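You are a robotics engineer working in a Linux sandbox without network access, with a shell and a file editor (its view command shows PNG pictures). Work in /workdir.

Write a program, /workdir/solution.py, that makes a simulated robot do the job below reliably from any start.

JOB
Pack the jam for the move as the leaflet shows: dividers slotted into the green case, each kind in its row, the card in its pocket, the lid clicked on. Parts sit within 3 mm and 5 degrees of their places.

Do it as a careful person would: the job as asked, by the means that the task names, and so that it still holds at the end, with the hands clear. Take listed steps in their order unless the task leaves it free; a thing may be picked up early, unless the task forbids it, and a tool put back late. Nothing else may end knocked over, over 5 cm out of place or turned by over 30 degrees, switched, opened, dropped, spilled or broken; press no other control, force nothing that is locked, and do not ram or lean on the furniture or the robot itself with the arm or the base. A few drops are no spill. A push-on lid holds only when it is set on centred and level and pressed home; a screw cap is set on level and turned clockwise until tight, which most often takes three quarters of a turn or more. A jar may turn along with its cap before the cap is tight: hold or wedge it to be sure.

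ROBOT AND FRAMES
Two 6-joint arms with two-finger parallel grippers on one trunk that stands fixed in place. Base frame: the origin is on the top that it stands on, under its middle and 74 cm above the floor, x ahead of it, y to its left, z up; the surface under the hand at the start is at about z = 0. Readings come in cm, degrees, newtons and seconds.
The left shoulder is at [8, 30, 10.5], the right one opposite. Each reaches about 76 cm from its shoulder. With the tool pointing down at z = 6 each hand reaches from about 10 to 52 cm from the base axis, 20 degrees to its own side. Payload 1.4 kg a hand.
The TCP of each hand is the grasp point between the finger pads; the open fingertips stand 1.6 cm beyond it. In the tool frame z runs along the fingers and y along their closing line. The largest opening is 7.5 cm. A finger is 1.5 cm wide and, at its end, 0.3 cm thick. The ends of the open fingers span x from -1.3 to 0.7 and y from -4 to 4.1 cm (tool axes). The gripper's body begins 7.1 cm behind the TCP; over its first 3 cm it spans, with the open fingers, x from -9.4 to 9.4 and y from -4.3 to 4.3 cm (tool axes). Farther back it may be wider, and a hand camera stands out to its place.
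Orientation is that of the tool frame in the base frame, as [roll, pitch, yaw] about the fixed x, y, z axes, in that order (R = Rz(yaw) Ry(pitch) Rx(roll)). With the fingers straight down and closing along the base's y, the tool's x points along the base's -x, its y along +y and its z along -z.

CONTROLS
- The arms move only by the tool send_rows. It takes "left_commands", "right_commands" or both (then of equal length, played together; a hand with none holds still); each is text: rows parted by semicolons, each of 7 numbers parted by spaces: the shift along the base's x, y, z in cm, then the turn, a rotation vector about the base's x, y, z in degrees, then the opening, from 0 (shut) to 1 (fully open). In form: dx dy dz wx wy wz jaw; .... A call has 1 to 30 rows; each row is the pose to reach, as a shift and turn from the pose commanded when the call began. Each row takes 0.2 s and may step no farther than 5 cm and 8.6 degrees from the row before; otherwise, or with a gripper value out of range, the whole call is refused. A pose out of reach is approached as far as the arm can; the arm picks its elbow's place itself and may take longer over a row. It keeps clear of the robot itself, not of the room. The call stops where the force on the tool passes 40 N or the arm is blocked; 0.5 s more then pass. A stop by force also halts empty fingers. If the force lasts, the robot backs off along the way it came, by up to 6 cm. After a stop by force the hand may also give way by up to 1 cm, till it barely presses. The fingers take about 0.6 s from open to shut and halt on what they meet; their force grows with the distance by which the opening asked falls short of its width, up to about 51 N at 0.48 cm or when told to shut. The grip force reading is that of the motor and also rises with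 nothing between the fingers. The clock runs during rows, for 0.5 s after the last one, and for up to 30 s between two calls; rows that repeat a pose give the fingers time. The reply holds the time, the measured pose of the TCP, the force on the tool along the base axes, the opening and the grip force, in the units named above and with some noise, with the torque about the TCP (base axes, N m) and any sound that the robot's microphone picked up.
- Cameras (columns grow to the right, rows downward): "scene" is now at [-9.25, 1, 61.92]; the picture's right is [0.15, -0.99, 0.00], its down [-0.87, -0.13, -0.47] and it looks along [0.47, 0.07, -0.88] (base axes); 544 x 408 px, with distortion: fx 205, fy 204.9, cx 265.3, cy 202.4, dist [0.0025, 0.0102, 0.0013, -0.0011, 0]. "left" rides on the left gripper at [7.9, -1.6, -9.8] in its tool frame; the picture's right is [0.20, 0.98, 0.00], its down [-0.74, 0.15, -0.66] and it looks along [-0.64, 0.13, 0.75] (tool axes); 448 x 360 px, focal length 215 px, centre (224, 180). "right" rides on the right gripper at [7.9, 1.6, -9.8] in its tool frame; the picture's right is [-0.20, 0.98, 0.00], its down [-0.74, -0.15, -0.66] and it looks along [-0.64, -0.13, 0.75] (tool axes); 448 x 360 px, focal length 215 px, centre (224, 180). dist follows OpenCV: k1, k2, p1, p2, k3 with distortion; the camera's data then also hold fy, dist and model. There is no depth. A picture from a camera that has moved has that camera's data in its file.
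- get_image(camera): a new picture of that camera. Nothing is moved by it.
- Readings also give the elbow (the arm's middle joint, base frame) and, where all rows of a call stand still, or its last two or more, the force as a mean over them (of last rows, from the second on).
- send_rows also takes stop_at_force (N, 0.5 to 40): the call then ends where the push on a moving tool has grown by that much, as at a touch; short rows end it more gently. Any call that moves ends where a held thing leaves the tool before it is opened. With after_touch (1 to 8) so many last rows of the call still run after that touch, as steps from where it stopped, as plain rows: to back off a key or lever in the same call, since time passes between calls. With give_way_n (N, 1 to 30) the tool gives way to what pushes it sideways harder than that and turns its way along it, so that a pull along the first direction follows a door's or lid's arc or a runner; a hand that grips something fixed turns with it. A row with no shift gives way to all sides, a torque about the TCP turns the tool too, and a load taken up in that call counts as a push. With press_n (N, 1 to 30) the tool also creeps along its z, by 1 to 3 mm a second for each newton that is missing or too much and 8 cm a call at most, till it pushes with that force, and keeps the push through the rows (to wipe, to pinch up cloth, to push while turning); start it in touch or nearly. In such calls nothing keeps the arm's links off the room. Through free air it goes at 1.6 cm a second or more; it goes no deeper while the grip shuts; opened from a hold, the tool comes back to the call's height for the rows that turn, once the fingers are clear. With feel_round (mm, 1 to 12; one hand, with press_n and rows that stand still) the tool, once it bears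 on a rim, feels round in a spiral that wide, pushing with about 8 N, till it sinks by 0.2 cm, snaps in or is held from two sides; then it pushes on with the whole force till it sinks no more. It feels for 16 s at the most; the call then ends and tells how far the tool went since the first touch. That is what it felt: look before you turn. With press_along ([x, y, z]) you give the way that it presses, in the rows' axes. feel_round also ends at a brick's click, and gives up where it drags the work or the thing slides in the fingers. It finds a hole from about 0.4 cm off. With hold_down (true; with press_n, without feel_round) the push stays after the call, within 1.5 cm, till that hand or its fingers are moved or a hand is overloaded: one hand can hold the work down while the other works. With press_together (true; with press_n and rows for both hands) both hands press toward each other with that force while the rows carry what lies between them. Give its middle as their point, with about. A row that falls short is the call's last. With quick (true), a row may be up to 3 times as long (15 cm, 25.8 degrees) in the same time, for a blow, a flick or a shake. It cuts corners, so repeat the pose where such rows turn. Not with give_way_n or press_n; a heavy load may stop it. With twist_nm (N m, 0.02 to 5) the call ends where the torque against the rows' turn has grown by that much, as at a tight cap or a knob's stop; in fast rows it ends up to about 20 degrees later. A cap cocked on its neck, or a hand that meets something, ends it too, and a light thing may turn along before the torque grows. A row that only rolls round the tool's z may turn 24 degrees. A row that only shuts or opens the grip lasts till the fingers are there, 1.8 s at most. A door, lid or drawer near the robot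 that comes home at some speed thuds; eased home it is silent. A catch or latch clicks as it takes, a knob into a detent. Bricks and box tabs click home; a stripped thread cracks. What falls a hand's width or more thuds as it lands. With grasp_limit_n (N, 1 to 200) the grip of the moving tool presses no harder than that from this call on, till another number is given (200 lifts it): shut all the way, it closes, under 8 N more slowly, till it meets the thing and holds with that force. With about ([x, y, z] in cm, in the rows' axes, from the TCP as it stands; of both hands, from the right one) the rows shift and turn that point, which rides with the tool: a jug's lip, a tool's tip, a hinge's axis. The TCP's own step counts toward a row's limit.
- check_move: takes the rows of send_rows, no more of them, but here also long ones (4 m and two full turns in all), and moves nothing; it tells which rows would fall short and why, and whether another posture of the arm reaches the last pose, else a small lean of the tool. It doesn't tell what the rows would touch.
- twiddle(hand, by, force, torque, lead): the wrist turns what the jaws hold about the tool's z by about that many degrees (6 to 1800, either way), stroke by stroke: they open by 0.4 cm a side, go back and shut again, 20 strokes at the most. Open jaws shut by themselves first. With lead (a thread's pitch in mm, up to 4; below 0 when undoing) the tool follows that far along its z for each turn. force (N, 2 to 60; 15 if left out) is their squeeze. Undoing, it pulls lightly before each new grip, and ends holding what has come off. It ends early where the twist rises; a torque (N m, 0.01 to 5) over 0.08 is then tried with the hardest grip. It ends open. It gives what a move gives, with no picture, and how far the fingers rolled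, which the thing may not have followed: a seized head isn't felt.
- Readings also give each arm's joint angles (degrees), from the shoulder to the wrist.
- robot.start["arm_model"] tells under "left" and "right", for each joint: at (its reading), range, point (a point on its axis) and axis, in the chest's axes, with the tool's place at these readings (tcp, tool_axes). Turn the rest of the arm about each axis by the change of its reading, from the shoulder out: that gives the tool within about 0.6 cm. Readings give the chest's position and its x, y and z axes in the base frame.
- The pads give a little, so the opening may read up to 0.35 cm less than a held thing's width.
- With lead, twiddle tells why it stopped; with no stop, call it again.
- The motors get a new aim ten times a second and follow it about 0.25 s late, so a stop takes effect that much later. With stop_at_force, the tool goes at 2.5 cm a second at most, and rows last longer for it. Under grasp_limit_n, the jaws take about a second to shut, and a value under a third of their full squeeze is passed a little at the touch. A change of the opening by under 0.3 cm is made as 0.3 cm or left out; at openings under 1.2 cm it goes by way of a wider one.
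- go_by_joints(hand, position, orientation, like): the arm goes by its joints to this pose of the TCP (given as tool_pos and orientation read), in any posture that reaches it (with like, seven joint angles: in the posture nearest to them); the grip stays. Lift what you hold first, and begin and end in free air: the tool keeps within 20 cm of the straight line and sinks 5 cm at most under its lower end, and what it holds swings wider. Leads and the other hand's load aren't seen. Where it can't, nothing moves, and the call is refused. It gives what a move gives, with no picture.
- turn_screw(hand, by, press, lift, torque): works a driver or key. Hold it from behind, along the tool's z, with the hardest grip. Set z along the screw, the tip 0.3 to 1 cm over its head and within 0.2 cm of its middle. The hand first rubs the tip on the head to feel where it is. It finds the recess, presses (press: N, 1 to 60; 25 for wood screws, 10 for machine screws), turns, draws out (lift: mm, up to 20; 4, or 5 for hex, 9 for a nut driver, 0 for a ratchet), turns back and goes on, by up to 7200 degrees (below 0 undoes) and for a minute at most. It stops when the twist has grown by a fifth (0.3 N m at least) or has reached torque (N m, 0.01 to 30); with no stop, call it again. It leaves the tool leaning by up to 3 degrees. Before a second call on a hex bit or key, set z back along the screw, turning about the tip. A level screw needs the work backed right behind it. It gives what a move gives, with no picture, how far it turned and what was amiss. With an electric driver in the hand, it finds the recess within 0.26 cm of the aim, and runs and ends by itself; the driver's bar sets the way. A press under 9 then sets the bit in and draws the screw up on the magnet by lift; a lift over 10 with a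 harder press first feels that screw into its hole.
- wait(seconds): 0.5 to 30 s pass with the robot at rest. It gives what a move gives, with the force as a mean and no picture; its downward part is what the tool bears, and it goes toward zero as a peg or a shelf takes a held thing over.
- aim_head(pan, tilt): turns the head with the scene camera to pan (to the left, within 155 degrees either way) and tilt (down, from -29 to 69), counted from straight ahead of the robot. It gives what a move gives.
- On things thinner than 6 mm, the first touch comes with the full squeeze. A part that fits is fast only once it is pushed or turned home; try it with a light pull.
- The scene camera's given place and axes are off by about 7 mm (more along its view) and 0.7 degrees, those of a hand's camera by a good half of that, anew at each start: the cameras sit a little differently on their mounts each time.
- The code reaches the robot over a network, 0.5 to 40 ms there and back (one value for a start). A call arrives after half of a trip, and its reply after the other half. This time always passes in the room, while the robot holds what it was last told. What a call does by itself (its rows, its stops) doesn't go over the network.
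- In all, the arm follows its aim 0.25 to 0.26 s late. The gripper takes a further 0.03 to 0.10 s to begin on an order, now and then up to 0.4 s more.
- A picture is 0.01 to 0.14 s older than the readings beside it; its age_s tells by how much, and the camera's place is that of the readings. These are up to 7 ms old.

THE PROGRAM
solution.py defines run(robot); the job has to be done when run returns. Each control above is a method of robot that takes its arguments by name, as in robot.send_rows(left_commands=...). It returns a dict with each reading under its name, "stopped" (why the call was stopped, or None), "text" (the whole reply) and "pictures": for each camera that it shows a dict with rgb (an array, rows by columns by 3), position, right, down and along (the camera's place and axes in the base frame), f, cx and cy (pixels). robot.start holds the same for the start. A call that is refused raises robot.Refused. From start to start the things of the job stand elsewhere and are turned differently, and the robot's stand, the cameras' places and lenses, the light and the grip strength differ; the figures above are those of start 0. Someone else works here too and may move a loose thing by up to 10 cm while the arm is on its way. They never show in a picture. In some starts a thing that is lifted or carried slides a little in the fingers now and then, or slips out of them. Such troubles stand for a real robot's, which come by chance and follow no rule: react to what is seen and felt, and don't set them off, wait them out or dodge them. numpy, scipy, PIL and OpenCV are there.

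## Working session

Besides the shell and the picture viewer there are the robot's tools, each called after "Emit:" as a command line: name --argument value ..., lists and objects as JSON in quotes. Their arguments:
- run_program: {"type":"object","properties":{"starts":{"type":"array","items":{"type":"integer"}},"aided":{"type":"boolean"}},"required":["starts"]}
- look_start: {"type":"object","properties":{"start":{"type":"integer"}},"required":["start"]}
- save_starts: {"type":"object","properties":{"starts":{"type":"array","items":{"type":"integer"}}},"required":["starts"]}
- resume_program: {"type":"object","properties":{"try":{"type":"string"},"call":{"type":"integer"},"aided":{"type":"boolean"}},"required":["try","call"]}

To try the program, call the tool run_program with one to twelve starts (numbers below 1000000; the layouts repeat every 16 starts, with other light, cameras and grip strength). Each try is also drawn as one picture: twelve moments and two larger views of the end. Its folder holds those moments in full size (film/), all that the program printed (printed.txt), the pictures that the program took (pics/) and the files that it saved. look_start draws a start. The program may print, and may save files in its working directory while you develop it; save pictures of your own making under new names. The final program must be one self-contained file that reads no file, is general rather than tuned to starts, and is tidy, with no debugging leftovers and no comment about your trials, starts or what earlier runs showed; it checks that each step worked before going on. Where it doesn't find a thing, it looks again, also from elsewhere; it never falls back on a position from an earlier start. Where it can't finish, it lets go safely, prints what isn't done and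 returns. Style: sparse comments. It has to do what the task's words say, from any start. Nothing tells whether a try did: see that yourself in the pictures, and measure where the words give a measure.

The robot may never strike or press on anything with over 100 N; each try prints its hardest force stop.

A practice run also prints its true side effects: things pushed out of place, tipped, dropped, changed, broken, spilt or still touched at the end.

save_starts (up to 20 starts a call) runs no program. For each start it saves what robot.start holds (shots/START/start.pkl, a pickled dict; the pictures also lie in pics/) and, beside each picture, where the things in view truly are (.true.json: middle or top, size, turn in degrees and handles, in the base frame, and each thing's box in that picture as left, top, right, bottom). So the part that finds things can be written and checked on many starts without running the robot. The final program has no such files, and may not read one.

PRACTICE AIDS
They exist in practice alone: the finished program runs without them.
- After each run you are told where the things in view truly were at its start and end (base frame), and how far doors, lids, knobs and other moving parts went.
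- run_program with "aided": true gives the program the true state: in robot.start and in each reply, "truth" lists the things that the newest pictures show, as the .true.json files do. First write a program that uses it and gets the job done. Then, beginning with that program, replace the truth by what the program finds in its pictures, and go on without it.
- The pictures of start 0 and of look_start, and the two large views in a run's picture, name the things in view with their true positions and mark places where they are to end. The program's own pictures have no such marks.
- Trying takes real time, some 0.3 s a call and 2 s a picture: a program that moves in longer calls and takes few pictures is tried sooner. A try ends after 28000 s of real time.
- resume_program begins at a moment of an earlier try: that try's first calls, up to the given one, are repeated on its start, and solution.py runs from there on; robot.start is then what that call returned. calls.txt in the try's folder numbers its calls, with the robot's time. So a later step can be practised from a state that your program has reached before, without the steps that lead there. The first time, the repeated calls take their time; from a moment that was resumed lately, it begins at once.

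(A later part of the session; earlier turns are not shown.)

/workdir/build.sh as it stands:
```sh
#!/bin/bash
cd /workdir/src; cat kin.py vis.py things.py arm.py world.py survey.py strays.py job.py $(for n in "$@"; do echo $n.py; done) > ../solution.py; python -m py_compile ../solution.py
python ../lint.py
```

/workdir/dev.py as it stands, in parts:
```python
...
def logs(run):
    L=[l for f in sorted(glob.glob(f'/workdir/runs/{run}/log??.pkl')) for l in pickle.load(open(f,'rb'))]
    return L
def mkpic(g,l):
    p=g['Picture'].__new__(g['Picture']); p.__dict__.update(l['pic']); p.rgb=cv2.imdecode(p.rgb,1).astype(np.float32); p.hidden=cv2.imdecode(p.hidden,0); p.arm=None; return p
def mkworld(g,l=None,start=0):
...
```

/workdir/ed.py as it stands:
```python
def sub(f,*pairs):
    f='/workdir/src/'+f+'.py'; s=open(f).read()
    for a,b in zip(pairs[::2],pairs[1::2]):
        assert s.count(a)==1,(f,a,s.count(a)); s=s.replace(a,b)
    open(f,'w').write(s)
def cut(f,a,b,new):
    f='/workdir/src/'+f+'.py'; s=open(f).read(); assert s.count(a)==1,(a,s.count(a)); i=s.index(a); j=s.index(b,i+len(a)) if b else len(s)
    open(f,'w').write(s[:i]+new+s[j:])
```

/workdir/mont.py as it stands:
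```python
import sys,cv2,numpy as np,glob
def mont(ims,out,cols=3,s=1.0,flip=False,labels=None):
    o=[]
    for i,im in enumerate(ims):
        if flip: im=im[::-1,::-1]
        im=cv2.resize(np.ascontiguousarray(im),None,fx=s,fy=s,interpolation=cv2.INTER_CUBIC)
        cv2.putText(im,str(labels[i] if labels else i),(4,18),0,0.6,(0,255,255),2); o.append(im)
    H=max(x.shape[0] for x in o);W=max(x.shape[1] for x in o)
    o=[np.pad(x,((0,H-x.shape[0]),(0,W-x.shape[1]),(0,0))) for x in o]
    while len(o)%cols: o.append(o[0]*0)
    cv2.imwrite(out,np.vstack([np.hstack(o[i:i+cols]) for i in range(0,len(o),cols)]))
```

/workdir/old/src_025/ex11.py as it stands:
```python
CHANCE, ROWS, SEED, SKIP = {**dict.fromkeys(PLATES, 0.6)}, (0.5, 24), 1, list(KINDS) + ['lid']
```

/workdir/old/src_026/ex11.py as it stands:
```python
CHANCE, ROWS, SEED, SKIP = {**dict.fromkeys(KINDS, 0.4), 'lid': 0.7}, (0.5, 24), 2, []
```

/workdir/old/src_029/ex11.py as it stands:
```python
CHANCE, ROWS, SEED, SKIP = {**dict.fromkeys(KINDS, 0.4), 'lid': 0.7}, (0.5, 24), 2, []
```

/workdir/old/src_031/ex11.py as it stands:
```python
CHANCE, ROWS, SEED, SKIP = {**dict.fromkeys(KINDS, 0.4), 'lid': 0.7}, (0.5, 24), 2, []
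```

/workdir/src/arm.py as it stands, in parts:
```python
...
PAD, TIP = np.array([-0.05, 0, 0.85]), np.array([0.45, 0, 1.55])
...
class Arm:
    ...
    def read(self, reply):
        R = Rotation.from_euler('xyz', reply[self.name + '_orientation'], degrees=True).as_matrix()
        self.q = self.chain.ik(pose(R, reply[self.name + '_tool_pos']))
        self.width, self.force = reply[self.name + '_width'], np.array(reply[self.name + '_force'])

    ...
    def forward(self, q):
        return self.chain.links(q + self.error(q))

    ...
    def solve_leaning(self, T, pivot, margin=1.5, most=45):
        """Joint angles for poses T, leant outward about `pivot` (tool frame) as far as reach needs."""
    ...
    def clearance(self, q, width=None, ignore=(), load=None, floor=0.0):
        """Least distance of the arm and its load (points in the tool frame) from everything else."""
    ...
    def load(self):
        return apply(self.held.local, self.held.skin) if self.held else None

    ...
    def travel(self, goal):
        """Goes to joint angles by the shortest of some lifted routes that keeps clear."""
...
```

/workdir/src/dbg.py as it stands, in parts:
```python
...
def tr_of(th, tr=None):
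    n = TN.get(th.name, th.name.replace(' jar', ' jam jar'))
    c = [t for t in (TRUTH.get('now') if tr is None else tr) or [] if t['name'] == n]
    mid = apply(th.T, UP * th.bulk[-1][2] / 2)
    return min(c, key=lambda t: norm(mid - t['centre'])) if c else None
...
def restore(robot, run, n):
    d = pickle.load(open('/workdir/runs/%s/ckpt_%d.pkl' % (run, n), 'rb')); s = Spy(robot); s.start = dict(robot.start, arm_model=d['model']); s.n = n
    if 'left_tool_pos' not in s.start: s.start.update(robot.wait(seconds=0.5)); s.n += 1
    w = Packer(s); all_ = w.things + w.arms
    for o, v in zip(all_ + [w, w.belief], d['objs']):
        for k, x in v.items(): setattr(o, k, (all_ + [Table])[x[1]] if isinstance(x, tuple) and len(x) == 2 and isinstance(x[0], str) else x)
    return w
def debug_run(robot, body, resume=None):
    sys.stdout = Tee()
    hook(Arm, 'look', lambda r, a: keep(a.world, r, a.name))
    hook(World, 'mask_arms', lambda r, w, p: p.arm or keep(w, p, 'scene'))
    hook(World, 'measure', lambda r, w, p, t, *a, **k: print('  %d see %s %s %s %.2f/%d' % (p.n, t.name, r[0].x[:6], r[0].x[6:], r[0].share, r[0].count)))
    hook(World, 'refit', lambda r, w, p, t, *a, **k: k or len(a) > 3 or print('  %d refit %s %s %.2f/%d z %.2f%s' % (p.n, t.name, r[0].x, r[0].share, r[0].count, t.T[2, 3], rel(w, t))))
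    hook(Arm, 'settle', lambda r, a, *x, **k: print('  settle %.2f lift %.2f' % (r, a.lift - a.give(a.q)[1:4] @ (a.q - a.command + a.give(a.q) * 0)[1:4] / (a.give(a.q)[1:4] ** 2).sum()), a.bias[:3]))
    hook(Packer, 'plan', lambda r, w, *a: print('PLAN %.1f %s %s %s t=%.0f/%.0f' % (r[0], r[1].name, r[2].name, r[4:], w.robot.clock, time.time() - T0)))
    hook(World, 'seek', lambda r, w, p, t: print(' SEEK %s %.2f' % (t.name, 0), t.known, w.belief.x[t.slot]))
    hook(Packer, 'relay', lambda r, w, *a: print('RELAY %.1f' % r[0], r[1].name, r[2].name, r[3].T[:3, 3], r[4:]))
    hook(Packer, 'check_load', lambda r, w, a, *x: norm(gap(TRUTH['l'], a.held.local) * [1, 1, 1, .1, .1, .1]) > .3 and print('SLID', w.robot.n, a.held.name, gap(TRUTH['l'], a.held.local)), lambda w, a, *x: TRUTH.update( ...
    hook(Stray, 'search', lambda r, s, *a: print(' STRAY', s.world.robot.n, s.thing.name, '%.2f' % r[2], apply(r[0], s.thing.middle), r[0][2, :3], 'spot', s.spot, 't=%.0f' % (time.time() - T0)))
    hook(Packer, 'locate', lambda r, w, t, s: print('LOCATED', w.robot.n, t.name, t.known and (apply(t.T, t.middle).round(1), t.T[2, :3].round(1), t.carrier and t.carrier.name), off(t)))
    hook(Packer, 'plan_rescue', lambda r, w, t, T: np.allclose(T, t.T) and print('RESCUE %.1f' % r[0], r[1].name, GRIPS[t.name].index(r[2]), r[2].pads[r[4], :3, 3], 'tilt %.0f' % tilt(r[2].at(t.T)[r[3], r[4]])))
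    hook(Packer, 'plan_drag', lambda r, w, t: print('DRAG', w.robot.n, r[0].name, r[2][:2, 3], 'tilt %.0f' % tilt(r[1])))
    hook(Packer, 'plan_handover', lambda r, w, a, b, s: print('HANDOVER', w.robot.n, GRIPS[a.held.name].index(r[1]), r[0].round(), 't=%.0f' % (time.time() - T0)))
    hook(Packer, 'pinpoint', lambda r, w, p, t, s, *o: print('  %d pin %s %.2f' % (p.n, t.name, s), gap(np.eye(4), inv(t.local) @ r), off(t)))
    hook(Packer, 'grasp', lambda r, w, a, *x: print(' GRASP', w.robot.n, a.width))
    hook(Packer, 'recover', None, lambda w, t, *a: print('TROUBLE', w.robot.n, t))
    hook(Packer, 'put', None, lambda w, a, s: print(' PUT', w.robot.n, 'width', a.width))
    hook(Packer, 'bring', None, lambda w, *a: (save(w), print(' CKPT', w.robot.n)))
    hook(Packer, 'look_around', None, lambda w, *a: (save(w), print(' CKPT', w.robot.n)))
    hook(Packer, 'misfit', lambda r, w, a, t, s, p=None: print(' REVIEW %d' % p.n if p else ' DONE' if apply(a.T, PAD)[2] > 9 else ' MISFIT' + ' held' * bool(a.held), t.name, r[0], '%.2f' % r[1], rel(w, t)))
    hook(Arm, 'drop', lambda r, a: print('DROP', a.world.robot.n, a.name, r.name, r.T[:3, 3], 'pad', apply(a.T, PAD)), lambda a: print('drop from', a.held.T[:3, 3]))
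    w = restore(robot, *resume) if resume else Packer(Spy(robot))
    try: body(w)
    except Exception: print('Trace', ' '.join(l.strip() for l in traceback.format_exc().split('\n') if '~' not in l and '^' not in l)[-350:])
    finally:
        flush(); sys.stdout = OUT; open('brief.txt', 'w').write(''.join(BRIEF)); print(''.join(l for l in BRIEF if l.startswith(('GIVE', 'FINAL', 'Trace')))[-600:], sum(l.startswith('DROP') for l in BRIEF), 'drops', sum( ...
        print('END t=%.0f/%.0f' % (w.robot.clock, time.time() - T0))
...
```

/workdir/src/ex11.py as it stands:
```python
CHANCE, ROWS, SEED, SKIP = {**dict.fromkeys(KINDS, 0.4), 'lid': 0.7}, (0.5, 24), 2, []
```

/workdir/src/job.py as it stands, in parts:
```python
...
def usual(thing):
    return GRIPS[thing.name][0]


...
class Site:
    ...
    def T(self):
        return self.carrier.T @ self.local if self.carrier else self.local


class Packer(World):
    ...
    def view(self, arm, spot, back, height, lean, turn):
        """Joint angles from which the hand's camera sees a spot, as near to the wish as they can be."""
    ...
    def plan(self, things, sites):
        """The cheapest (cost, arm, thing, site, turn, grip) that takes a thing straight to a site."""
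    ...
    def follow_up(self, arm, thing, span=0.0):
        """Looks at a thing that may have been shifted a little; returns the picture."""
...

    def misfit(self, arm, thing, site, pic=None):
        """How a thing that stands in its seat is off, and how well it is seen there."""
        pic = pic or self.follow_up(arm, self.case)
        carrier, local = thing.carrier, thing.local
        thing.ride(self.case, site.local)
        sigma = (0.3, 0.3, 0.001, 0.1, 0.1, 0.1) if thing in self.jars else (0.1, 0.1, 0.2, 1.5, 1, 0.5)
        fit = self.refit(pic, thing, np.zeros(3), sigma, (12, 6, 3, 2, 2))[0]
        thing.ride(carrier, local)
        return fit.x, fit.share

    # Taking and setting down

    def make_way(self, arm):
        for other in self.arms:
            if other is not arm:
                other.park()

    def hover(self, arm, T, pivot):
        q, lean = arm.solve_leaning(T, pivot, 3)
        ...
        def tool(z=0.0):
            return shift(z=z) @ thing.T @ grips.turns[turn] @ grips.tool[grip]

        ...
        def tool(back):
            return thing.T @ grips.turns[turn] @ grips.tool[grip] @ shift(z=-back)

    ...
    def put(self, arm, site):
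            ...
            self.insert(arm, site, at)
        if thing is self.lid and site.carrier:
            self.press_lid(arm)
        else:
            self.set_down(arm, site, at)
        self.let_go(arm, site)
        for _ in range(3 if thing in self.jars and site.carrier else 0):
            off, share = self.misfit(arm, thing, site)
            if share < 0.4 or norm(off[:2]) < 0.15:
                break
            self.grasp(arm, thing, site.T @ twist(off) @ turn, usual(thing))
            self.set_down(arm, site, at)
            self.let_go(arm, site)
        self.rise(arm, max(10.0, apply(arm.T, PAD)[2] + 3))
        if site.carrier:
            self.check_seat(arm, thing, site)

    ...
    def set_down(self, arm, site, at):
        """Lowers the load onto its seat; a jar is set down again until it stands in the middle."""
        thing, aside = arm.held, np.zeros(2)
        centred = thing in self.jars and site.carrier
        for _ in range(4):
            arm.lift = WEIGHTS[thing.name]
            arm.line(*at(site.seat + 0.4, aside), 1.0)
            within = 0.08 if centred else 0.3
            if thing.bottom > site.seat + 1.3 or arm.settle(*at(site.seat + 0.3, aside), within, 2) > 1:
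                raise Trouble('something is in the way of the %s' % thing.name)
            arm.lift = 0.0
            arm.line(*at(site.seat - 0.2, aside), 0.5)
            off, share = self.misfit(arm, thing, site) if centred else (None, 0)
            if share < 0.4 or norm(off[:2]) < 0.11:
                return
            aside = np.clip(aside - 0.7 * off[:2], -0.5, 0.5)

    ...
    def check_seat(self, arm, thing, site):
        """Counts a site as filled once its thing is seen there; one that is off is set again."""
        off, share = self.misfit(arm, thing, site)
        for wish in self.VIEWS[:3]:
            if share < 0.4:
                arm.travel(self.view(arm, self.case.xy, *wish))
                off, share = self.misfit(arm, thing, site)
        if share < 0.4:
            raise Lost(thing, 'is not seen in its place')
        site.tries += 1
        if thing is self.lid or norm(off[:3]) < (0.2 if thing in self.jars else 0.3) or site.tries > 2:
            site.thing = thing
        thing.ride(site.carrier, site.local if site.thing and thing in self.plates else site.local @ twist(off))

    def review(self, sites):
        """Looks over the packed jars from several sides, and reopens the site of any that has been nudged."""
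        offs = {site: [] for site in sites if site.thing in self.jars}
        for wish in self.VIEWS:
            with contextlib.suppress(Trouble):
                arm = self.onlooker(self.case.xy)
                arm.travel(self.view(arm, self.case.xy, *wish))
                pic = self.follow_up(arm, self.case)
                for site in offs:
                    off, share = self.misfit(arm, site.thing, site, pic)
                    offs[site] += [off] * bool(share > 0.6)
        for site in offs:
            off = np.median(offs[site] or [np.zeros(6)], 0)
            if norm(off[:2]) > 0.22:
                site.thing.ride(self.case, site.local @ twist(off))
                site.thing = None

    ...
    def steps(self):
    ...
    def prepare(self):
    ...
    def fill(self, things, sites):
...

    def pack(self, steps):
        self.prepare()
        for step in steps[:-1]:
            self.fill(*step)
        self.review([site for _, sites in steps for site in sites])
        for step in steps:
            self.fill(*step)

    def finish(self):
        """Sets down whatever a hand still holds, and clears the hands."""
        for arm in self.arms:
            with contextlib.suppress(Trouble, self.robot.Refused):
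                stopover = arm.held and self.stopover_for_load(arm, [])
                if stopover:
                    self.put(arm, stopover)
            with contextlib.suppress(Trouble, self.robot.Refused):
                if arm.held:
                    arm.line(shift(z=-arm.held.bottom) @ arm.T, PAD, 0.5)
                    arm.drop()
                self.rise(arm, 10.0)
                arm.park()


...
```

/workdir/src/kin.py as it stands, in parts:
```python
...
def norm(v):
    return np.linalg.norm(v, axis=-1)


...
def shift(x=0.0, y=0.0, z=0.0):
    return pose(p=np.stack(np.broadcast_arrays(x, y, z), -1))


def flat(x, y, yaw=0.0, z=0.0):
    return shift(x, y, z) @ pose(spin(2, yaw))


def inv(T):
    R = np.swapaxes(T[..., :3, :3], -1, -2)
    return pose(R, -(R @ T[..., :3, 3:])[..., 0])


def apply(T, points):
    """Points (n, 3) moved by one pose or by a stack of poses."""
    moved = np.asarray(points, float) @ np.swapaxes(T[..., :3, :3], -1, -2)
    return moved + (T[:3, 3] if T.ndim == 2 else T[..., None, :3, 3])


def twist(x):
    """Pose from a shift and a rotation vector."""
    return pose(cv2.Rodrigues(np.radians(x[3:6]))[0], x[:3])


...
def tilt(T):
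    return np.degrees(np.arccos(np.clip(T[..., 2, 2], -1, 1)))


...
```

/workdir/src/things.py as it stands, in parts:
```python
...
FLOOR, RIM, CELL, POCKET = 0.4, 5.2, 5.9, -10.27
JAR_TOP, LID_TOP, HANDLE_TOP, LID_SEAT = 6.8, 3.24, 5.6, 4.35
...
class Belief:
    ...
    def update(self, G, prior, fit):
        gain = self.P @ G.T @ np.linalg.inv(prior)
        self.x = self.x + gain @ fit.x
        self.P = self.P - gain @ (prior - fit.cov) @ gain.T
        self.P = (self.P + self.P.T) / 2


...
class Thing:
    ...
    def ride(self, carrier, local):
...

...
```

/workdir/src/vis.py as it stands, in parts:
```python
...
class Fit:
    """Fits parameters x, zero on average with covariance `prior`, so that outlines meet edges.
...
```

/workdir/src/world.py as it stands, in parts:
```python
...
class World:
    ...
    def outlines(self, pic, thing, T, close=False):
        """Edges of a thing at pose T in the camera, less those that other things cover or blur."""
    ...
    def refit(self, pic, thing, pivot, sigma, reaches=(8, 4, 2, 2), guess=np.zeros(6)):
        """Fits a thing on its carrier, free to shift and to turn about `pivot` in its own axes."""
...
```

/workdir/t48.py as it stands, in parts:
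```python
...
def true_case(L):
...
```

View /workdir/v/a.png

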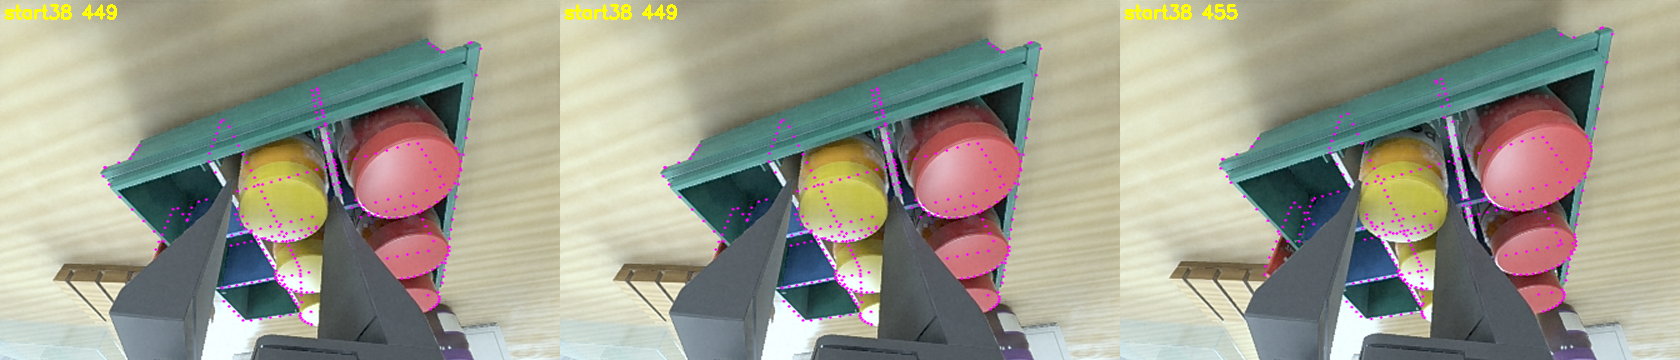

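```bash
cd /workdir && cat > t51.py <<'E'
# seat checks of jars: variants of the fit against the truth
from t48 import *
import os,warnings; warnings.simplefilter('ignore')
cells=np.array([(x,y) for y in (CELL,0,-CELL) for x in (-CELL,0,CELL)])
V=dict(wide=((12,6,3,2,2),[(0,0)]),near=((3,3,2,2),[(0,0)]),mid=((6,3,2,2),[(0,0)]),
       grid=((3,3,2,2),[(x,y) for x in (-.25,0,.25) for y in (-.25,0,.25)]))
out=[]
for run in sys.argv[2:]:
    L=logs(run); C=true_case(L); by={l['n']:l for l in L}
    for n,name,tag in re.findall(r' (\d+) refit (\w+ jar).*\n (MISFIT held|MISFIT|DONE)',open(f'runs/{run}/debug.txt').read()):
        l=by[int(n)]; w=mkworld(g,l); p=mkpic(g,l); p.arm=w.arms[l['tag']=='right']; S=inv(p.T)@w.case.T
        t=min([t for t in w.jars if t.name==name and t.carrier],key=lambda t:norm(t.xy-apply(p.arm.T,PAD)[:2]))
        tr=tr_of(t,l['truth'])
        if not tr: continue
        f=Fit(p,lambda y,c:w.outlines(p,w.case,S@twist(y),c),lambda y:S@twist(y),np.diag([.2,.2,.15,.3,.3,.5])**2,(8,4,2,2))
        p.T=w.case.T@inv(S@twist(f.x)); pos=apply(inv(C),tr['centre'])[:2]; c=cells[norm(cells-pos).argmin()]
        if norm(pos-c)>.8: continue
        t.ride(w.case,flat(*c,0,FLOOR)); d=dict(run=run,n=int(n),name=name,tag=tag,true=pos-c)
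        for k,(reaches,gs) in V.items():
            R=[(w.refit(p,t,np.zeros(3),(0.3,0.3,0.001,0.1,0.1,0.1),reaches,np.r_[q,0,0,0,0])[0],q) for q in gs]
            d[k]=np.array([[*(r.x[:2]+q),r.share,r.count] for r,q in R])
        out.append(d)
pickle.dump(out,open(sys.argv[1],'wb')); print(len(out))
E
(OMP_NUM_THREADS=1 timeout 570 python t51.py v/s1.pkl $(cd runs; ls -d 031*) & OMP_NUM_THREADS=1 timeout 570 python t51.py v/s2.pkl $(cd runs; ls -d 030*); wait)
cat > t52.py <<'E'
import pickle,numpy as np
np.set_printoptions(precision=2,suppress=True,linewidth=170)
D=pickle.load(open('v/s1.pkl','rb'))+pickle.load(open('v/s2.pkl','rb'))
def pick(d,ks,col):
    c=np.vstack([d[k] for k in ks]); return c[c[:,col].argmax()]
for ks in (['wide'],['mid'],['near'],['wide','near'],['grid'],['wide','grid']):
  for col in (2,3):
    R=np.array([pick(d,ks,col) for d in D]); e=np.linalg.norm(R[:,:2]-[d['true'] for d in D],axis=1)
    print(ks,col,'err pct',np.percentile(e,[50,90,99,100]),'>0.2:',(e>.2).sum(),'share<.6:',(R[:,2]<.6).sum(),'<.4:',(R[:,2]<.4).sum(),'bad&share>.6',((e>.2)&(R[:,2]>.6)).sum(),len(D))
for d in D:
    r=pick(d,['wide','near'],2)
    if np.linalg.norm(r[:2]-d['true'])>.2 or r[2]<.55: print(d['run'],d['n'],d['name'],d['tag'],d['true'],d['wide'][0],d['near'][0],pick(d,['grid'],2))
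E
python t52.py
```

```text
351
400
['wide'] 2 err pct [0.07 0.15 0.52 1.05] >0.2: 29 share<.6: 14 <.4: 7 bad&share>.6 15 751
['wide'] 3 err pct [0.07 0.15 0.52 1.05] >0.2: 29 share<.6: 14 <.4: 7 bad&share>.6 15 751
['mid'] 2 err pct [0.07 0.15 0.31 0.64] >0.2: 24 share<.6: 9 <.4: 2 bad&share>.6 15 751
['mid'] 3 err pct [0.07 0.15 0.31 0.64] >0.2: 24 share<.6: 9 <.4: 2 bad&share>.6 15 751
['near'] 2 err pct [0.07 0.15 0.25 0.64] >0.2: 22 share<.6: 10 <.4: 5 bad&share>.6 15 751
['near'] 3 err pct [0.07 0.15 0.25 0.64] >0.2: 22 share<.6: 10 <.4: 5 bad&share>.6 15 751
['wide', 'near'] 2 err pct [0.07 0.15 0.52 0.79] >0.2: 24 share<.6: 9 <.4: 0 bad&share>.6 15 751
['wide', 'near'] 3 err pct [0.07 0.15 0.52 0.79] >0.2: 24 share<.6: 9 <.4: 0 bad&share>.6 15 751
['grid'] 2 err pct [0.07 0.14 0.23 0.54] >0.2: 19 share<.6: 3 <.4: 0 bad&share>.6 16 751
['grid'] 3 err pct [0.07 0.14 0.23 0.54] >0.2: 19 share<.6: 3 <.4: 0 bad&share>.6 16 751
['wide', 'grid'] 2 err pct [0.07 0.14 0.23 0.54] >0.2: 18 share<.6: 3 <.4: 0 bad&share>.6 15 751
['wide', 'grid'] 3 err pct [0.07 0.14 0.23 0.54] >0.2: 18 share<.6: 3 <.4: 0 bad&share>.6 15 751
031_start34 492 fig jar MISFIT held [-0.2   0.02] [ 0.04 -0.01  0.96 50.  ] [ 0.04 -0.01  0.98 50.  ] [ 0.03 -0.01  0.98 50.  ]
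031_start37 562 fig jar MISFIT held [-0.11 -0.02] [-0.27  0.48  0.55 47.  ] [ 0.05 -0.14  0.13 10.  ] [-0.28  0.48  0.55 47.  ]
031_start37 567 fig jar MISFIT held [-0.11 -0.02] [-0.28  0.48  0.55 47.  ] [-0.01 -0.05  0.09  7.  ] [-0.29  0.48  0.56 48.  ]
031_start37 573 fig jar MISFIT held [-0.11 -0.02] [-0.28  0.47  0.53 45.  ] [-0.01 -0.06  0.11  9.  ] [-0.33  0.47  0.58 49.  ]
031_start38 455 peach jar MISFIT held [ 0.38 -0.21] [-0.49  0.36  0.3  24.  ] [-0.23 -0.04  0.51 41.  ] [ 0.46 -0.23  0.85 68.  ]
031_start38 457 peach jar MISFIT [ 0.38 -0.21] [-0.28  0.21  0.48 43.  ] [ 0.09 -0.04  0.31 30.  ] [ 0.41 -0.17  0.86 86.  ]
031_start38 463 peach jar MISFIT held [ 0.38 -0.21] [-0.43  0.3   0.37 29.  ] [-0.22 -0.04  0.46 38.  ] [ 0.45 -0.25  0.84 67.  ]
031_start38 465 peach jar MISFIT [ 0.38 -0.21] [-0.25  0.15  0.48 46.  ] [ 0.14 -0.09  0.37 36.  ] [ 0.41 -0.19  0.82 80.  ]
031_start38 471 peach jar MISFIT held [ 0.38 -0.21] [-0.41  0.35  0.29 24.  ] [-0.19 -0.03  0.43 35.  ] [ 0.46 -0.24  0.81 66.  ]
031_start38 474 peach jar DONE [ 0.38 -0.21] [-0.13 -0.11  0.56 56.  ] [-0.12 -0.1   0.54 54.  ] [ 0.37 -0.26  0.89 90.  ]
031_start40 449 peach jar MISFIT held [ 0.24 -0.42] [ 0.17 -0.22  0.91 68.  ] [ 0.17 -0.22  0.91 68.  ] [ 0.17 -0.22  0.92 69.  ]
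031_start40 454 peach jar MISFIT held [ 0.23 -0.22] [ 0.14 -0.03  0.91 70.  ] [ 0.14 -0.03  0.91 70.  ] [ 0.14 -0.03  0.92 71.  ]
031_start40 472 peach jar MISFIT held [ 0.13 -0.22] [ 0.04 -0.04  0.95 73.  ] [ 0.04 -0.04  0.95 73.  ] [ 0.04 -0.04  0.95 74.  ]
031_start40 585 fig jar MISFIT held [ 0.08 -0.32] [ 0.04 -0.11  0.86 63.  ] [ 0.04 -0.11  0.86 63.  ] [ 0.04 -0.12  0.88 64.  ]
030_start17 439 peach jar MISFIT [-0.1   0.08] [ 0.1  -0.05  0.76 69.  ] [ 0.1  -0.05  0.76 69.  ] [ 0.1  -0.06  0.76 69.  ]
030_start17 441 peach jar DONE [-0.1   0.08] [ 0.04 -0.07  0.96 96.  ] [ 0.05 -0.07  0.94 94.  ] [ 0.04 -0.07  0.96 96.  ]
030_start20 466 fig jar MISFIT held [ 0.02 -0.33] [ 0.1  -0.07  0.85 67.  ] [ 0.1  -0.07  0.85 67.  ] [ 0.11 -0.07  0.86 68.  ]
030_start20 471 fig jar MISFIT held [-0.08 -0.32] [ 0.02 -0.08  0.89 70.  ] [ 0.02 -0.08  0.89 70.  ] [ 0.02 -0.08  0.9  71.  ]
030_start20 476 fig jar MISFIT held [-0.05 -0.12] [ 0.02  0.09  0.93 74.  ] [ 0.02  0.09  0.93 74.  ] [ 0.02  0.09  0.93 74.  ]
030_start20 509 fig jar MISFIT held [-0.33  0.16] [-0.13  0.08  0.85 69.  ] [-0.13  0.08  0.85 69.  ] [-0.13  0.08  0.85 69.  ]
030_start27 526 fig jar MISFIT held [-0.08 -0.32] [-0.11 -0.09  0.96 76.  ] [-0.11 -0.09  0.96 76.  ] [-0.11 -0.09  0.96 76.  ]
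030_start27 531 fig jar MISFIT held [ 0.23 -0.12] [ 0.27  0.09  0.96 70.  ] [ 0.27  0.09  0.96 70.  ] [ 0.27  0.09  0.96 70.  ]
030_start27 536 fig jar MISFIT held [ 0.13 -0.22] [ 0.11 -0.    0.97 72.  ] [ 0.11 -0.    0.97 72.  ] [ 0.11 -0.    0.97 72.  ]
030_start30 555 fig jar MISFIT held [-0.2   0.07] [ 0.02  0.1   0.92 70.  ] [ 0.02  0.1   0.93 71.  ] [ 0.02  0.1   0.93 71.  ]
```

```bash
cd /workdir && grep -h "DONE lid" runs/03[01]*/debug.txt | cut -c1-75 | head -20; python - <<'E'
from ed import *
cut('job','    def misfit(','    # Taking and setting down','''    def misfit(self, arm, thing, site, pic=None):
        """How a thing that stands in its seat is off, and how well it is seen there."""
        pic = pic or self.follow_up(arm, self.case)
        carrier, local = thing.carrier, thing.local
        thing.ride(self.case, site.local)
        sigma, starts = (0.1, 0.1, 0.2, 1.5, 1, 0.5), [((12, 6, 3, 2, 2), np.zeros(6))]
        if thing in self.jars:
            sigma = (0.3, 0.3, 0.001, 0.1, 0.1, 0.1)
            starts += [((3, 3, 2, 2), np.r_[xy, 0, 0, 0, 0]) for xy in itertools.product((-0.25, 0, 0.25), repeat=2)]
        fits = [(self.refit(pic, thing, np.zeros(3), sigma, *start)[0], start[1]) for start in starts]
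        thing.ride(carrier, local)
        return max(((guess + fit.x, fit.share) for fit, guess in fits), key=lambda found: found[1])

''')
sub('job','''            if share < 0.4 or norm(off[:2]) < 0.15:''','''            if share < 0.6 or norm(off[:2]) < 0.15:''',
'''            if share < 0.4 or norm(off[:2]) < 0.11:''','''            if share < 0.6 or norm(off[:2]) < 0.11:''',
'''            if share < 0.4:
                arm.travel(self.view(arm, self.case.xy, *wish))
                off, share = self.misfit(arm, thing, site)
''','''            if share < 0.6:
                arm.travel(self.view(arm, self.case.xy, *wish))
                off, share = max((off, share), self.misfit(arm, thing, site), key=lambda found: found[1])
''','norm(off[:2]) > 0.22','norm(off[:2]) > 0.2')
cut('job','    def pack(self, steps):','    def finish(self):','''    def pack(self, steps):
        self.prepare()
        contents = [site for _, sites in steps[:-1] for site in sites]
        for _ in range(3):
            if not all(site.thing for site in contents):
                for step in steps[:-1]:
                    self.fill(*step)
                self.review(contents)
        for step in steps:
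            self.fill(*step)

''')
sub('dbg','k or len(a) > 3 or print','k or len(a) > 3 and a[3].any() or print')
E
python - <<'E'
import os; os.chdir('/workdir')
from dev import *
g=load('kin','vis','things','arm','world','survey','strays','job','dbg'); globals().update(g); sys.stdout=sys.__stdout__
class Rb: pass
r=Rb(); r.start=pickle.load(open('shots/0/start.pkl','rb'))
w=restore(r,'031_start35',507); steps=list(w.steps()); things,sites=steps[7]
sites=[s for s in sites if not any(t.carrier is w.case and norm(t.T[:2,3]-s.T[:2,3])<1 for t in things)]
loose=[t for t in things if t.carrier is None]
c,arm,th,site,turn,grip=w.plan(loose,sites); print(c,arm.name,th.xy,arm.q,apply(arm.T,PAD),tilt(arm.T),[ (a.name,a.q) for a in w.arms])
arm.width=6.2
gr=usual(th); tool=th.T@gr.turns[turn]@gr.tool[grip]; q,lean=arm.solve_leaning(shift(z=max(4.0,10.3-tool[2,3]))@tool,PAD,3); print(q,lean)
print(arm.clearance(np.array([arm.q,q]),None,[None],None,JAR_TOP))
path=np.linspace(arm.q,q,20); print(arm.clearance(path,None,[None],None,JAR_TOP)); print(arm.forward(path)[0][:,:3,3].T)
E
```

```text
 DONE lid [ 0.04 -0.07 -0.02 -0.11  0.08 -0.25] 0.93  | true [0.  0.  7.2] 
 DONE lid [-0.06  0.03 -0.02 -0.46 -0.47  0.34] 0.83  | true [-0.02  0.01  
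 DONE lid [ 0.02 -0.   -0.02  0.22  0.13  0.23] 0.93  | true [0.04 0.01 7.2
 DONE lid [-0.12  0.08 -0.03 -0.51 -0.53  0.12] 0.78  | true [ 0.01 -0.    
 DONE lid [ 0.14  0.01 -0.08 -0.24 -0.02 -0.24] 0.74  | true [-0.01 -0.    
 DONE lid [-0.1   0.08 -0.06 -0.32  0.   -0.25] 0.94  | true [ 0.01 -0.    
 DONE lid [-0.   -0.06 -0.15 -0.31  0.36 -0.03] 0.94  | true [0.  0.  7.2] 
 DONE lid [-0.06  0.   -0.02  0.08 -0.3   0.17] 0.74  | true [0.04 0.03 7.2
 DONE lid [-0.04  0.05 -0.02 -0.02 -0.37 -0.17] 0.96  | true [ 0.  -0.   7.
 DONE lid [-0.01 -0.02 -0.07 -0.05 -0.19  0.2 ] 0.93  | true [0.  0.  7.2] 
 DONE lid [ 0.04  0.03  0.02 -0.21 -0.13  0.02] 0.80  | true [0.04 0.01 7.2
 DONE lid [ 0.06  0.01 -0.06  0.31  0.23  0.22] 0.94  | true [-0.01 -0.    
 DONE lid [-0.05  0.06 -0.04 -0.18 -0.11  0.24] 0.80  | true [-0.02  0.01  
 DONE lid [-0.04 -0.03 -0.03 -0.15 -0.46 -0.12] 0.99  | true [-0.04 -0.06  
 DONE lid [-0.01 -0.   -0.06  0.15  0.04 -0.12] 0.85  | true [-0.01 -0.    
 DONE lid [-0.03  0.06 -0.02 -0.11 -0.73  0.25] 0.88  | true [ 0.02 -0.    
 DONE lid [-0.01  0.03  0.03 -0.14 -0.68  0.16] 0.76  | true [0.  0.  7.2] 
 DONE lid [-0.06  0.04  0.03 -0.31 -0.54 -0.09] 0.68  | true [ 0.01 -0.    
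2.0066380255625837 left [6.  7.2] [-37.64  34.16  63.34  67.17   0.48   9.42] [41.94  1.06 10.06] 160.53383170498347 [('left', array([-37.64,  34.16,  63.34,  67.17,   0.48,   9.42])), ('right', array([-100.19,    1.81,   99.35,   78.72,   -2.6 ,    2.62]))]
[-83.89 -22.42 126.59  59.26  11.56  33.58] 0.0
[2.22 1.22]
[2.22 2.69 3.23 3.71 4.13 4.49 4.79 4.99 5.25 5.63 5.64 5.59 5.46 5.27 3.53 1.89 0.69 0.13 0.35 1.22]
[[41.63 39.51 37.35 35.17 32.99 30.82 28.66 26.52 24.43 22.39 20.4  18.48 16.63 14.86 13.18 11.59 10.1   8.7   7.4   6.2 ]
 [ 1.2   0.37 -0.31 -0.83 -1.21 -1.44 -1.52 -1.47 -1.28 -0.95 -0.51  0.05  0.72  1.48  2.33  3.25  4.25  5.3   6.41  7.55]
 [10.85 11.46 12.01 12.49 12.91 13.27 13.56 13.79 13.94 14.02 14.04 13.98 13.86 13.66 13.4  13.06 12.66 12.19 11.65 11.05]]
```

```bash
cd /workdir && echo "CHANCE, ROWS, SEED, SKIP = {**dict.fromkeys(KINDS, 0.25), 'lid': 0.6, **dict.fromkeys(PLATES, 0.15)}, (0.7, 16), 3, []" > src/ex11.py && ./build.sh dbg ex6 ex10 ex11; cp -r src old/src_032
```

```text
ATTR? w sum 288
```

Emit:
run_program --starts '[42,43,44,45,46,47]' --aided true

```text
start 42: the program ran to its end; ended at 1144 s after 785 calls; force stops 0; side effects: none; picture: runs/032_start42/film.png
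truly, at the start (base frame, cm): jam case middle [32.9, 1.8, 2.6], turned 103.0 degrees; white divider middle [33.0, -13.0, 3.0], turned -180.0 degrees; blue divider middle [33.0, -19.0, 3.0], turned 180.0 degrees; white divider middle [33.0, -16.0, 3.0], turned -180.0 degrees; blue divider middle [33.0, -22.0, 3.0], turned 180.0 degrees; fragile card middle [33.0, -25.0, 4.2], turned -180.0 degrees; cherry jam jar middle [32.0, 39.7, 3.4], turned -57.0 degrees; cherry jam jar middle [32.0, 18.7, 3.4], turned 175.0 degrees; cherry jam jar middle [42.7, 27.7, 3.4], turned 70.0 degrees; peach jam jar middle [23.0, 34.8, 3.4], turned 106.0 degrees; peach jam jar middle [43.2, 40.8, 3.4], turned -105.0 degrees; fig jam jar middle [13.8, 18.7, 3.4], turned 156.0 degrees; fig jam jar middle [33.0, 28.5, 3.4], turned -121.0 degrees; fig jam jar middle [24.9, 20.4, 3.4], turned -6.0 degrees; clear lid middle [44.3, -43.1, 2.8], turned -144.0 degrees; slotted block middle [33.0, -19.0, 1.1], turned -90.0 degrees
truly, at the end (base frame, cm): jam case middle [27.1, 4.1, 2.6], turned 103.0 degrees; white divider middle [23.7, 3.3, 2.6], turned -77.0 degrees; blue divider middle [25.9, 6.8, 2.6], turned -167.0 degrees; white divider middle [29.5, 4.6, 2.6], turned -77.0 degrees; blue divider middle [27.2, 1.0, 2.6], turned -167.0 degrees; fragile card middle [36.6, 6.3, 3.8], turned -77.0 degrees; cherry jam jar middle [19.4, 8.5, 3.8], turned -115.0 degrees; cherry jam jar middle [22.2, -3.1, 3.8], turned 145.0 degrees; cherry jam jar middle [20.8, 2.8, 3.8], turned 10.0 degrees; peach jam jar middle [26.6, 4.0, 3.8], turned -113.0 degrees; peach jam jar middle [27.9, -1.8, 3.8], turned 30.0 degrees; peach jam jar middle [25.3, 9.8, 3.8], turned -150.0 degrees; fig jam jar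 middle [33.6, -0.5, 3.8], turned 156.0 degrees; fig jam jar middle [32.3, 5.3, 3.8], turned -153.0 degrees; fig jam jar middle [31.0, 11.1, 3.8], turned -103.0 degrees; clear lid middle [26.6, 3.9, 7.2], turned -77.0 degrees
FINAL  w6 b6 w11 b9 f5 cj12 cj11 cj17 pj9 pj6 pj14 fj4 fj4 fj9 c11
 5 drops 5 troubles
END t=1144/1310

start 43: the program ran to its end; ended at 1783 s after 1017 calls; force stops 0; side effects: none; picture: runs/032_start43/film.png
truly, at the start (base frame, cm): jam case middle [33.3, -6.6, 2.6], turned -89.0 degrees; white divider middle [23.4, -24.2, 3.0], turned -151.0 degrees; blue divider middle [26.3, -29.4, 3.0], turned -151.0 degrees; white divider middle [24.8, -26.8, 3.0], turned -151.0 degrees; blue divider middle [27.7, -32.0, 3.0], turned -151.0 degrees; fragile card middle [29.2, -34.6, 4.2], turned -151.0 degrees; cherry jam jar middle [36.4, 12.1, 3.4], turned -40.0 degrees; cherry jam jar middle [14.9, 24.0, 3.4], turned -59.0 degrees; cherry jam jar middle [20.2, 11.1, 3.4], turned -88.0 degrees; peach jam jar middle [60.4, 21.9, 3.4], turned 152.0 degrees; peach jam jar middle [42.1, 37.3, 3.4], turned -63.0 degrees; peach jam jar middle [13.1, 14.8, 3.4], turned 89.0 degrees; fig jam jar middle [46.5, 18.2, 3.4], turned 43.0 degrees; fig jam jar middle [15.6, -12.4, 3.4], turned -104.0 degrees; fig jam jar middle [10.1, -3.3, 3.4], turned 77.0 degrees; clear lid middle [41.5, -52.1, 2.8], turned -19.0 degrees
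truly, at the end (base frame, cm): jam case middle [33.3, -6.6, 2.6], turned -89.0 degrees; white divider middle [36.8, -6.5, 2.6], turned -89.0 degrees; blue divider middle [34.0, -9.6, 2.6], turned -178.0 degrees; white divider middle [31.0, -6.7, 2.6], turned -89.0 degrees; blue divider middle [33.8, -3.6, 2.6], turned -179.0 degrees; fragile card middle [23.7, -6.9, 3.8], turned -88.0 degrees; cherry jam jar middle [39.6, -0.5, 3.8], turned -52.0 degrees; cherry jam jar middle [14.2, 30.0, 2.5], turned 3.0 degrees; cherry jam jar middle [39.7, -6.5, 3.8], turned -116.0 degrees; peach jam jar middle [33.8, -6.5, 3.8], turned 124.0 degrees; peach jam jar middle [33.8, -0.6, 3.8], turned -135.0 degrees; peach jam jar middle [34.0, -12.6, 3.8], turned -18.0 degrees; fig jam jar middle [28.2, -12.7, 3.8], turned 27.0 degrees; fig jam jar middle [27.9, -6.8, 3.8], turned -116.0 degrees; fig jam jar middle [27.8, -0.8, 3.8], turned 50.0 degrees; clear lid middle [33.9, -6.6, 7.2], turned 92.0 degrees
GIVE UP the cherry jar is not found
FINAL  w6 b8 w8 b6 f16 cj13 cj2504/90 cj10 pj13 pj9 pj11 fj14 fj15 fj10 c1
 3 drops 9 troubles
END t=1783/2036

start 44: the program ran to its end; ended at 1327 s after 859 calls; force stops 0; side effects: none; picture: runs/032_start44/film.png
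truly, at the start (base frame, cm): jam case middle [30.8, -1.0, 2.6], turned -1.0 degrees; white divider middle [23.4, -15.0, 3.0], turned 175.0 degrees; blue divider middle [22.9, -20.9, 3.0], turned 175.0 degrees; white divider middle [23.2, -17.9, 3.0], turned 175.0 degrees; blue divider middle [22.6, -23.9, 3.0], turned 175.0 degrees; fragile card middle [22.3, -26.9, 4.2], turned 175.0 degrees; cherry jam jar middle [29.4, 21.0, 3.4], turned 129.0 degrees; cherry jam jar middle [18.3, 18.6, 3.4], turned -166.0 degrees; cherry jam jar middle [34.5, 29.4, 3.4], turned -64.0 degrees; peach jam jar middle [43.7, 29.7, 3.4], turned -126.0 degrees; peach jam jar middle [19.9, 26.3, 3.4], turned 78.0 degrees; peach jam jar middle [33.5, 38.4, 3.4], turned -8.0 degrees; fig jam jar middle [24.5, 48.6, 3.4], turned 90.0 degrees; fig jam jar middle [37.3, 48.9, 3.4], turned -77.0 degrees; clear lid middle [42.5, -41.5, 2.8], turned -13.0 degrees; slotted block middle [22.9, -20.9, 1.1], turned -95.0 degrees
truly, at the end (base frame, cm): jam case middle [30.8, -1.0, 2.6], turned -1.0 degrees; white divider middle [30.8, 2.5, 2.6], turned 179.0 degrees; blue divider middle [33.7, -0.5, 2.6], turned -91.0 degrees; white divider middle [30.7, -3.4, 2.6], turned 179.0 degrees; blue divider middle [27.9, -0.4, 2.6], turned -91.0 degrees; fragile card middle [30.6, -10.7, 3.8], turned 179.0 degrees; cherry jam jar middle [30.9, 5.6, 3.8], turned 84.0 degrees; cherry jam jar middle [36.8, 5.3, 3.8], turned 162.0 degrees; cherry jam jar middle [25.1, 5.6, 3.8], turned 158.0 degrees; peach jam jar middle [24.8, -0.3, 3.8], turned -178.0 degrees; peach jam jar middle [36.7, -0.5, 3.8], turned 37.0 degrees; peach jam jar middle [30.9, -0.5, 3.8], turned -69.0 degrees; fig jam jar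 middle [30.7, -6.2, 3.8], turned -1.0 degrees; fig jam jar middle [36.5, -6.5, 3.8], turned 74.0 degrees; fig jam jar middle [24.8, -6.1, 3.8], turned -153.0 degrees; clear lid middle [30.8, -0.4, 7.2], turned -1.0 degrees
FINAL  w8 b8 w8 b6 f3 cj10 cj10 cj9 pj11 pj1 pj13 fj10 fj14 fj10 c1
 5 drops 5 troubles
END t=1327/1521

start 45: the program ran to its end; ended at 1124 s after 766 calls; force stops 0; side effects: none; picture: runs/032_start45/film.png
truly, at the start (base frame, cm): jam case middle [23.0, 1.8, 2.6], turned -179.0 degrees; white divider middle [36.1, -18.1, 3.0], turned -180.0 degrees; blue divider middle [36.1, -24.1, 3.0], turned -180.0 degrees; white divider middle [36.1, -21.1, 3.0], turned -180.0 degrees; blue divider middle [36.1, -27.1, 3.0], turned -180.0 degrees; fragile card middle [36.1, -30.1, 4.2], turned -180.0 degrees; cherry jam jar middle [20.5, 45.5, 3.4], turned -51.0 degrees; cherry jam jar middle [47.3, 11.1, 3.4], turned 60.0 degrees; cherry jam jar middle [40.0, 2.7, 3.4], turned -90.0 degrees; peach jam jar middle [23.5, 35.9, 3.4], turned -107.0 degrees; peach jam jar middle [36.4, 26.4, 3.4], turned -161.0 degrees; peach jam jar middle [35.9, 16.8, 3.4], turned 93.0 degrees; fig jam jar middle [46.9, 32.8, 3.4], turned 133.0 degrees; fig jam jar middle [35.1, 35.5, 3.4], turned -20.0 degrees; fig jam jar middle [20.2, 23.5, 3.4], turned 130.0 degrees; clear lid middle [43.9, -47.1, 2.8], turned -86.0 degrees
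truly, at the end (base frame, cm): jam case middle [23.0, 1.8, 2.6], turned -179.0 degrees; white divider middle [23.1, -1.8, 2.6], turned -179.0 degrees; blue divider middle [20.1, 1.1, 2.6], turned -89.0 degrees; white divider middle [23.0, 4.1, 2.6], turned 1.0 degrees; blue divider middle [26.0, 1.2, 2.6], turned -89.0 degrees; fragile card middle [22.9, 11.4, 3.8], turned 1.0 degrees; cherry jam jar middle [23.2, -4.7, 3.8], turned -170.0 degrees; cherry jam jar middle [17.2, -4.8, 3.8], turned 30.0 degrees; cherry jam jar middle [29.1, -4.6, 3.8], turned -103.0 degrees; peach jam jar middle [17.0, 1.1, 3.8], turned 165.0 degrees; peach jam jar middle [23.1, 1.2, 3.8], turned 142.0 degrees; peach jam jar middle [28.9, 1.2, 3.8], turned 70.0 degrees; fig jam jar middle [28.9, 7.3, 3.8], turned 75.0 degrees; fig jam jar middle [22.9, 7.2, 3.8], turned -93.0 degrees; fig jam jar middle [17.0, 7.1, 3.8], turned 87.0 degrees; clear lid middle [23.0, 1.2, 7.2], turned 1.0 degrees
FINAL  w6 b6 w6 b7 f12 cj9 cj1 cj9 pj11 pj9 pj10 fj14 fj10 fj10 c1
 5 drops 5 troubles
END t=1124/1265

start 46: the program ran to its end; ended at 1037 s after 731 calls; force stops 0; side effects: none; picture: runs/032_start46/film.png
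truly, at the start (base frame, cm): jam case middle [33.4, 7.0, 2.6], turned -90.0 degrees; white divider middle [34.3, -7.7, 3.0], turned -162.0 degrees; blue divider middle [36.1, -13.4, 3.0], turned -162.0 degrees; white divider middle [35.2, -10.6, 3.0], turned -162.0 degrees; blue divider middle [37.0, -16.3, 3.0], turned -162.0 degrees; fragile card middle [37.9, -19.1, 4.2], turned -162.0 degrees; cherry jam jar middle [9.6, 16.9, 3.4], turned 102.0 degrees; cherry jam jar middle [22.0, 26.7, 3.4], turned -81.0 degrees; cherry jam jar middle [46.9, 32.0, 3.4], turned 24.0 degrees; peach jam jar middle [19.3, 54.4, 3.4], turned -94.0 degrees; peach jam jar middle [38.1, 23.9, 3.4], turned -127.0 degrees; peach jam jar middle [38.4, 43.2, 3.4], turned 165.0 degrees; fig jam jar middle [46.5, 21.5, 3.4], turned 158.0 degrees; fig jam jar middle [21.0, 35.7, 3.4], turned -29.0 degrees; clear lid middle [28.2, -35.2, 2.8], turned -96.0 degrees; slotted block middle [36.1, -13.4, 1.1], turned -72.0 degrees
truly, at the end (base frame, cm): jam case middle [33.4, 7.0, 2.6], turned -90.0 degrees; white divider middle [36.9, 7.0, 2.6], turned -90.0 degrees; blue divider middle [34.0, 4.0, 2.6], turned -180.0 degrees; white divider middle [31.0, 7.0, 2.6], turned -90.0 degrees; blue divider middle [33.9, 10.0, 2.6], turned 180.0 degrees; fragile card middle [23.8, 7.0, 3.8], turned -90.0 degrees; cherry jam jar middle [39.8, 1.0, 3.8], turned 56.0 degrees; cherry jam jar middle [39.9, 13.0, 3.8], turned -138.0 degrees; cherry jam jar middle [39.8, 7.1, 3.8], turned -7.0 degrees; peach jam jar middle [34.0, 7.1, 3.8], turned 179.0 degrees; peach jam jar middle [34.0, 1.1, 3.8], turned -159.0 degrees; peach jam jar middle [34.0, 12.9, 3.8], turned 104.0 degrees; fig jam jar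 middle [28.2, 13.0, 3.8], turned 113.0 degrees; fig jam jar middle [28.1, 1.2, 3.8], turned -126.0 degrees; fig jam jar middle [28.0, 7.1, 3.8], turned -146.0 degrees; clear lid middle [34.0, 7.0, 7.2], turned 90.0 degrees
FINAL  w5 b5 w5 b11 f10 cj14 cj10 cj14 pj10 pj0 pj0 fj14 fj10 fj14 c0
 5 drops 5 troubles
END t=1037/1156

start 47: the program ran to its end; ended at 1239 s after 825 calls; force stops 0; side effects: none; picture: runs/032_start47/film.png
truly, at the start (base frame, cm): jam case middle [36.0, 2.5, 2.6], turned -105.0 degrees; white divider middle [37.6, -13.8, 3.0], turned 173.0 degrees; blue divider middle [36.9, -19.8, 3.0], turned 173.0 degrees; white divider middle [37.3, -16.8, 3.0], turned 173.0 degrees; blue divider middle [36.5, -22.7, 3.0], turned 173.0 degrees; fragile card middle [36.2, -25.7, 4.2], turned 173.0 degrees; cherry jam jar middle [24.2, 42.5, 3.4], turned 117.0 degrees; cherry jam jar middle [17.5, 2.9, 3.4], turned 113.0 degrees; cherry jam jar middle [37.2, 39.7, 3.4], turned -3.0 degrees; peach jam jar middle [42.6, 19.8, 3.4], turned 165.0 degrees; peach jam jar middle [42.1, 28.3, 3.4], turned 162.0 degrees; peach jam jar middle [38.9, 48.5, 3.4], turned 147.0 degrees; fig jam jar middle [14.4, 17.0, 3.4], turned 89.0 degrees; fig jam jar middle [20.3, 31.6, 3.4], turned 20.0 degrees; fig jam jar middle [29.0, 23.9, 3.4], turned -33.0 degrees; clear lid middle [43.0, -42.2, 2.8], turned -66.0 degrees
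truly, at the end (base frame, cm): jam case middle [36.0, 2.5, 2.6], turned -105.0 degrees; white divider middle [39.5, 1.6, 2.6], turned -106.0 degrees; blue divider middle [35.8, -0.5, 2.6], turned 165.0 degrees; white divider middle [33.8, 3.1, 2.6], turned -106.0 degrees; blue divider middle [37.3, 5.2, 2.6], turned -15.0 degrees; fragile card middle [26.7, 5.0, 3.8], turned 75.0 degrees; cherry jam jar middle [43.8, 6.5, 3.8], turned 41.0 degrees; cherry jam jar middle [40.7, -4.9, 3.8], turned 82.0 degrees; cherry jam jar middle [42.2, 0.8, 3.8], turned -64.0 degrees; peach jam jar middle [35.1, -3.2, 3.8], turned 122.0 degrees; peach jam jar middle [38.2, 8.1, 3.8], turned 101.0 degrees; peach jam jar middle [36.6, 2.4, 3.8], turned 71.0 degrees; fig jam jar middle [32.4, 9.6, 3.8], turned 57.0 degrees; fig jam jar middle [29.4, -1.7, 3.8], turned -71.0 degrees; fig jam jar middle [30.9, 4.0, 3.8], turned -64.0 degrees; clear lid middle [43.0, -42.2, 2.8], turned -66.0 degrees
GIVE UP the lid is not found
FINAL  w7 b2 w7 b4 f7 cj2 cj5 cj8 pj16 pj11 pj6 fj3 fj14 fj13 c4522
 2 drops 7 troubles
END t=1239/1345
```

```bash
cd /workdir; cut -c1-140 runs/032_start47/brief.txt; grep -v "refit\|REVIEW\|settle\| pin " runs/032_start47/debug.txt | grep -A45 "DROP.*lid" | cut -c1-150
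```

```text
SLID 104 white divider [ 0.18  0.02  0.39 -0.1   1.75 -0.1 ]
drop from [ 37.67 -17.34  10.31]
DROP 199 right card [ 37.62 -17.39   0.  ] pad [ 39.32 -16.9   16.28]
TROUBLE 199 the card FAKE fell
LOCATED 233 card (array([ 39. , -19.1,   2.6]), array([-0.,  1.,  0.]), 'table') | true [-0.63  0.32 -0.19] tilt 90/89
RESCUE 4.8 right 2 [0.  0.  2.4] tilt 177
HANDOVER 246 0 [ 30. -30. 121.  31.  -7.  77.] t=400
STOP 259 stopped in row 2 (right hand): the held thing left the tool; the comma
SLID 265 card [ 0.88  0.04 -0.9  -0.06  2.87  0.05]
drop from [43.86 19.36  8.37]
DROP 511 left peach jar [43.85 19.4   0.  ] pad [43.73 19.43 14.64]
TROUBLE 511 the peach jar FAKE fell
LOCATED 545 peach jar (array([43.2, 19.5,  3.4]), array([0., 0., 1.]), None) | true [-0.96  0.33  0.  ] tilt 0/0
TROUBLE 696 the lid is not found
TROUBLE 721 the lid is not found
TROUBLE 745 the lid is not found
TROUBLE 769 the lid is not found
TROUBLE 793 the lid is not found
GIVE UP the lid is not found
FINAL  w7 b2 w7 b4 f7 cj2 cj5 cj8 pj16 pj11 pj6 fj3 fj14 fj13 c4522
```

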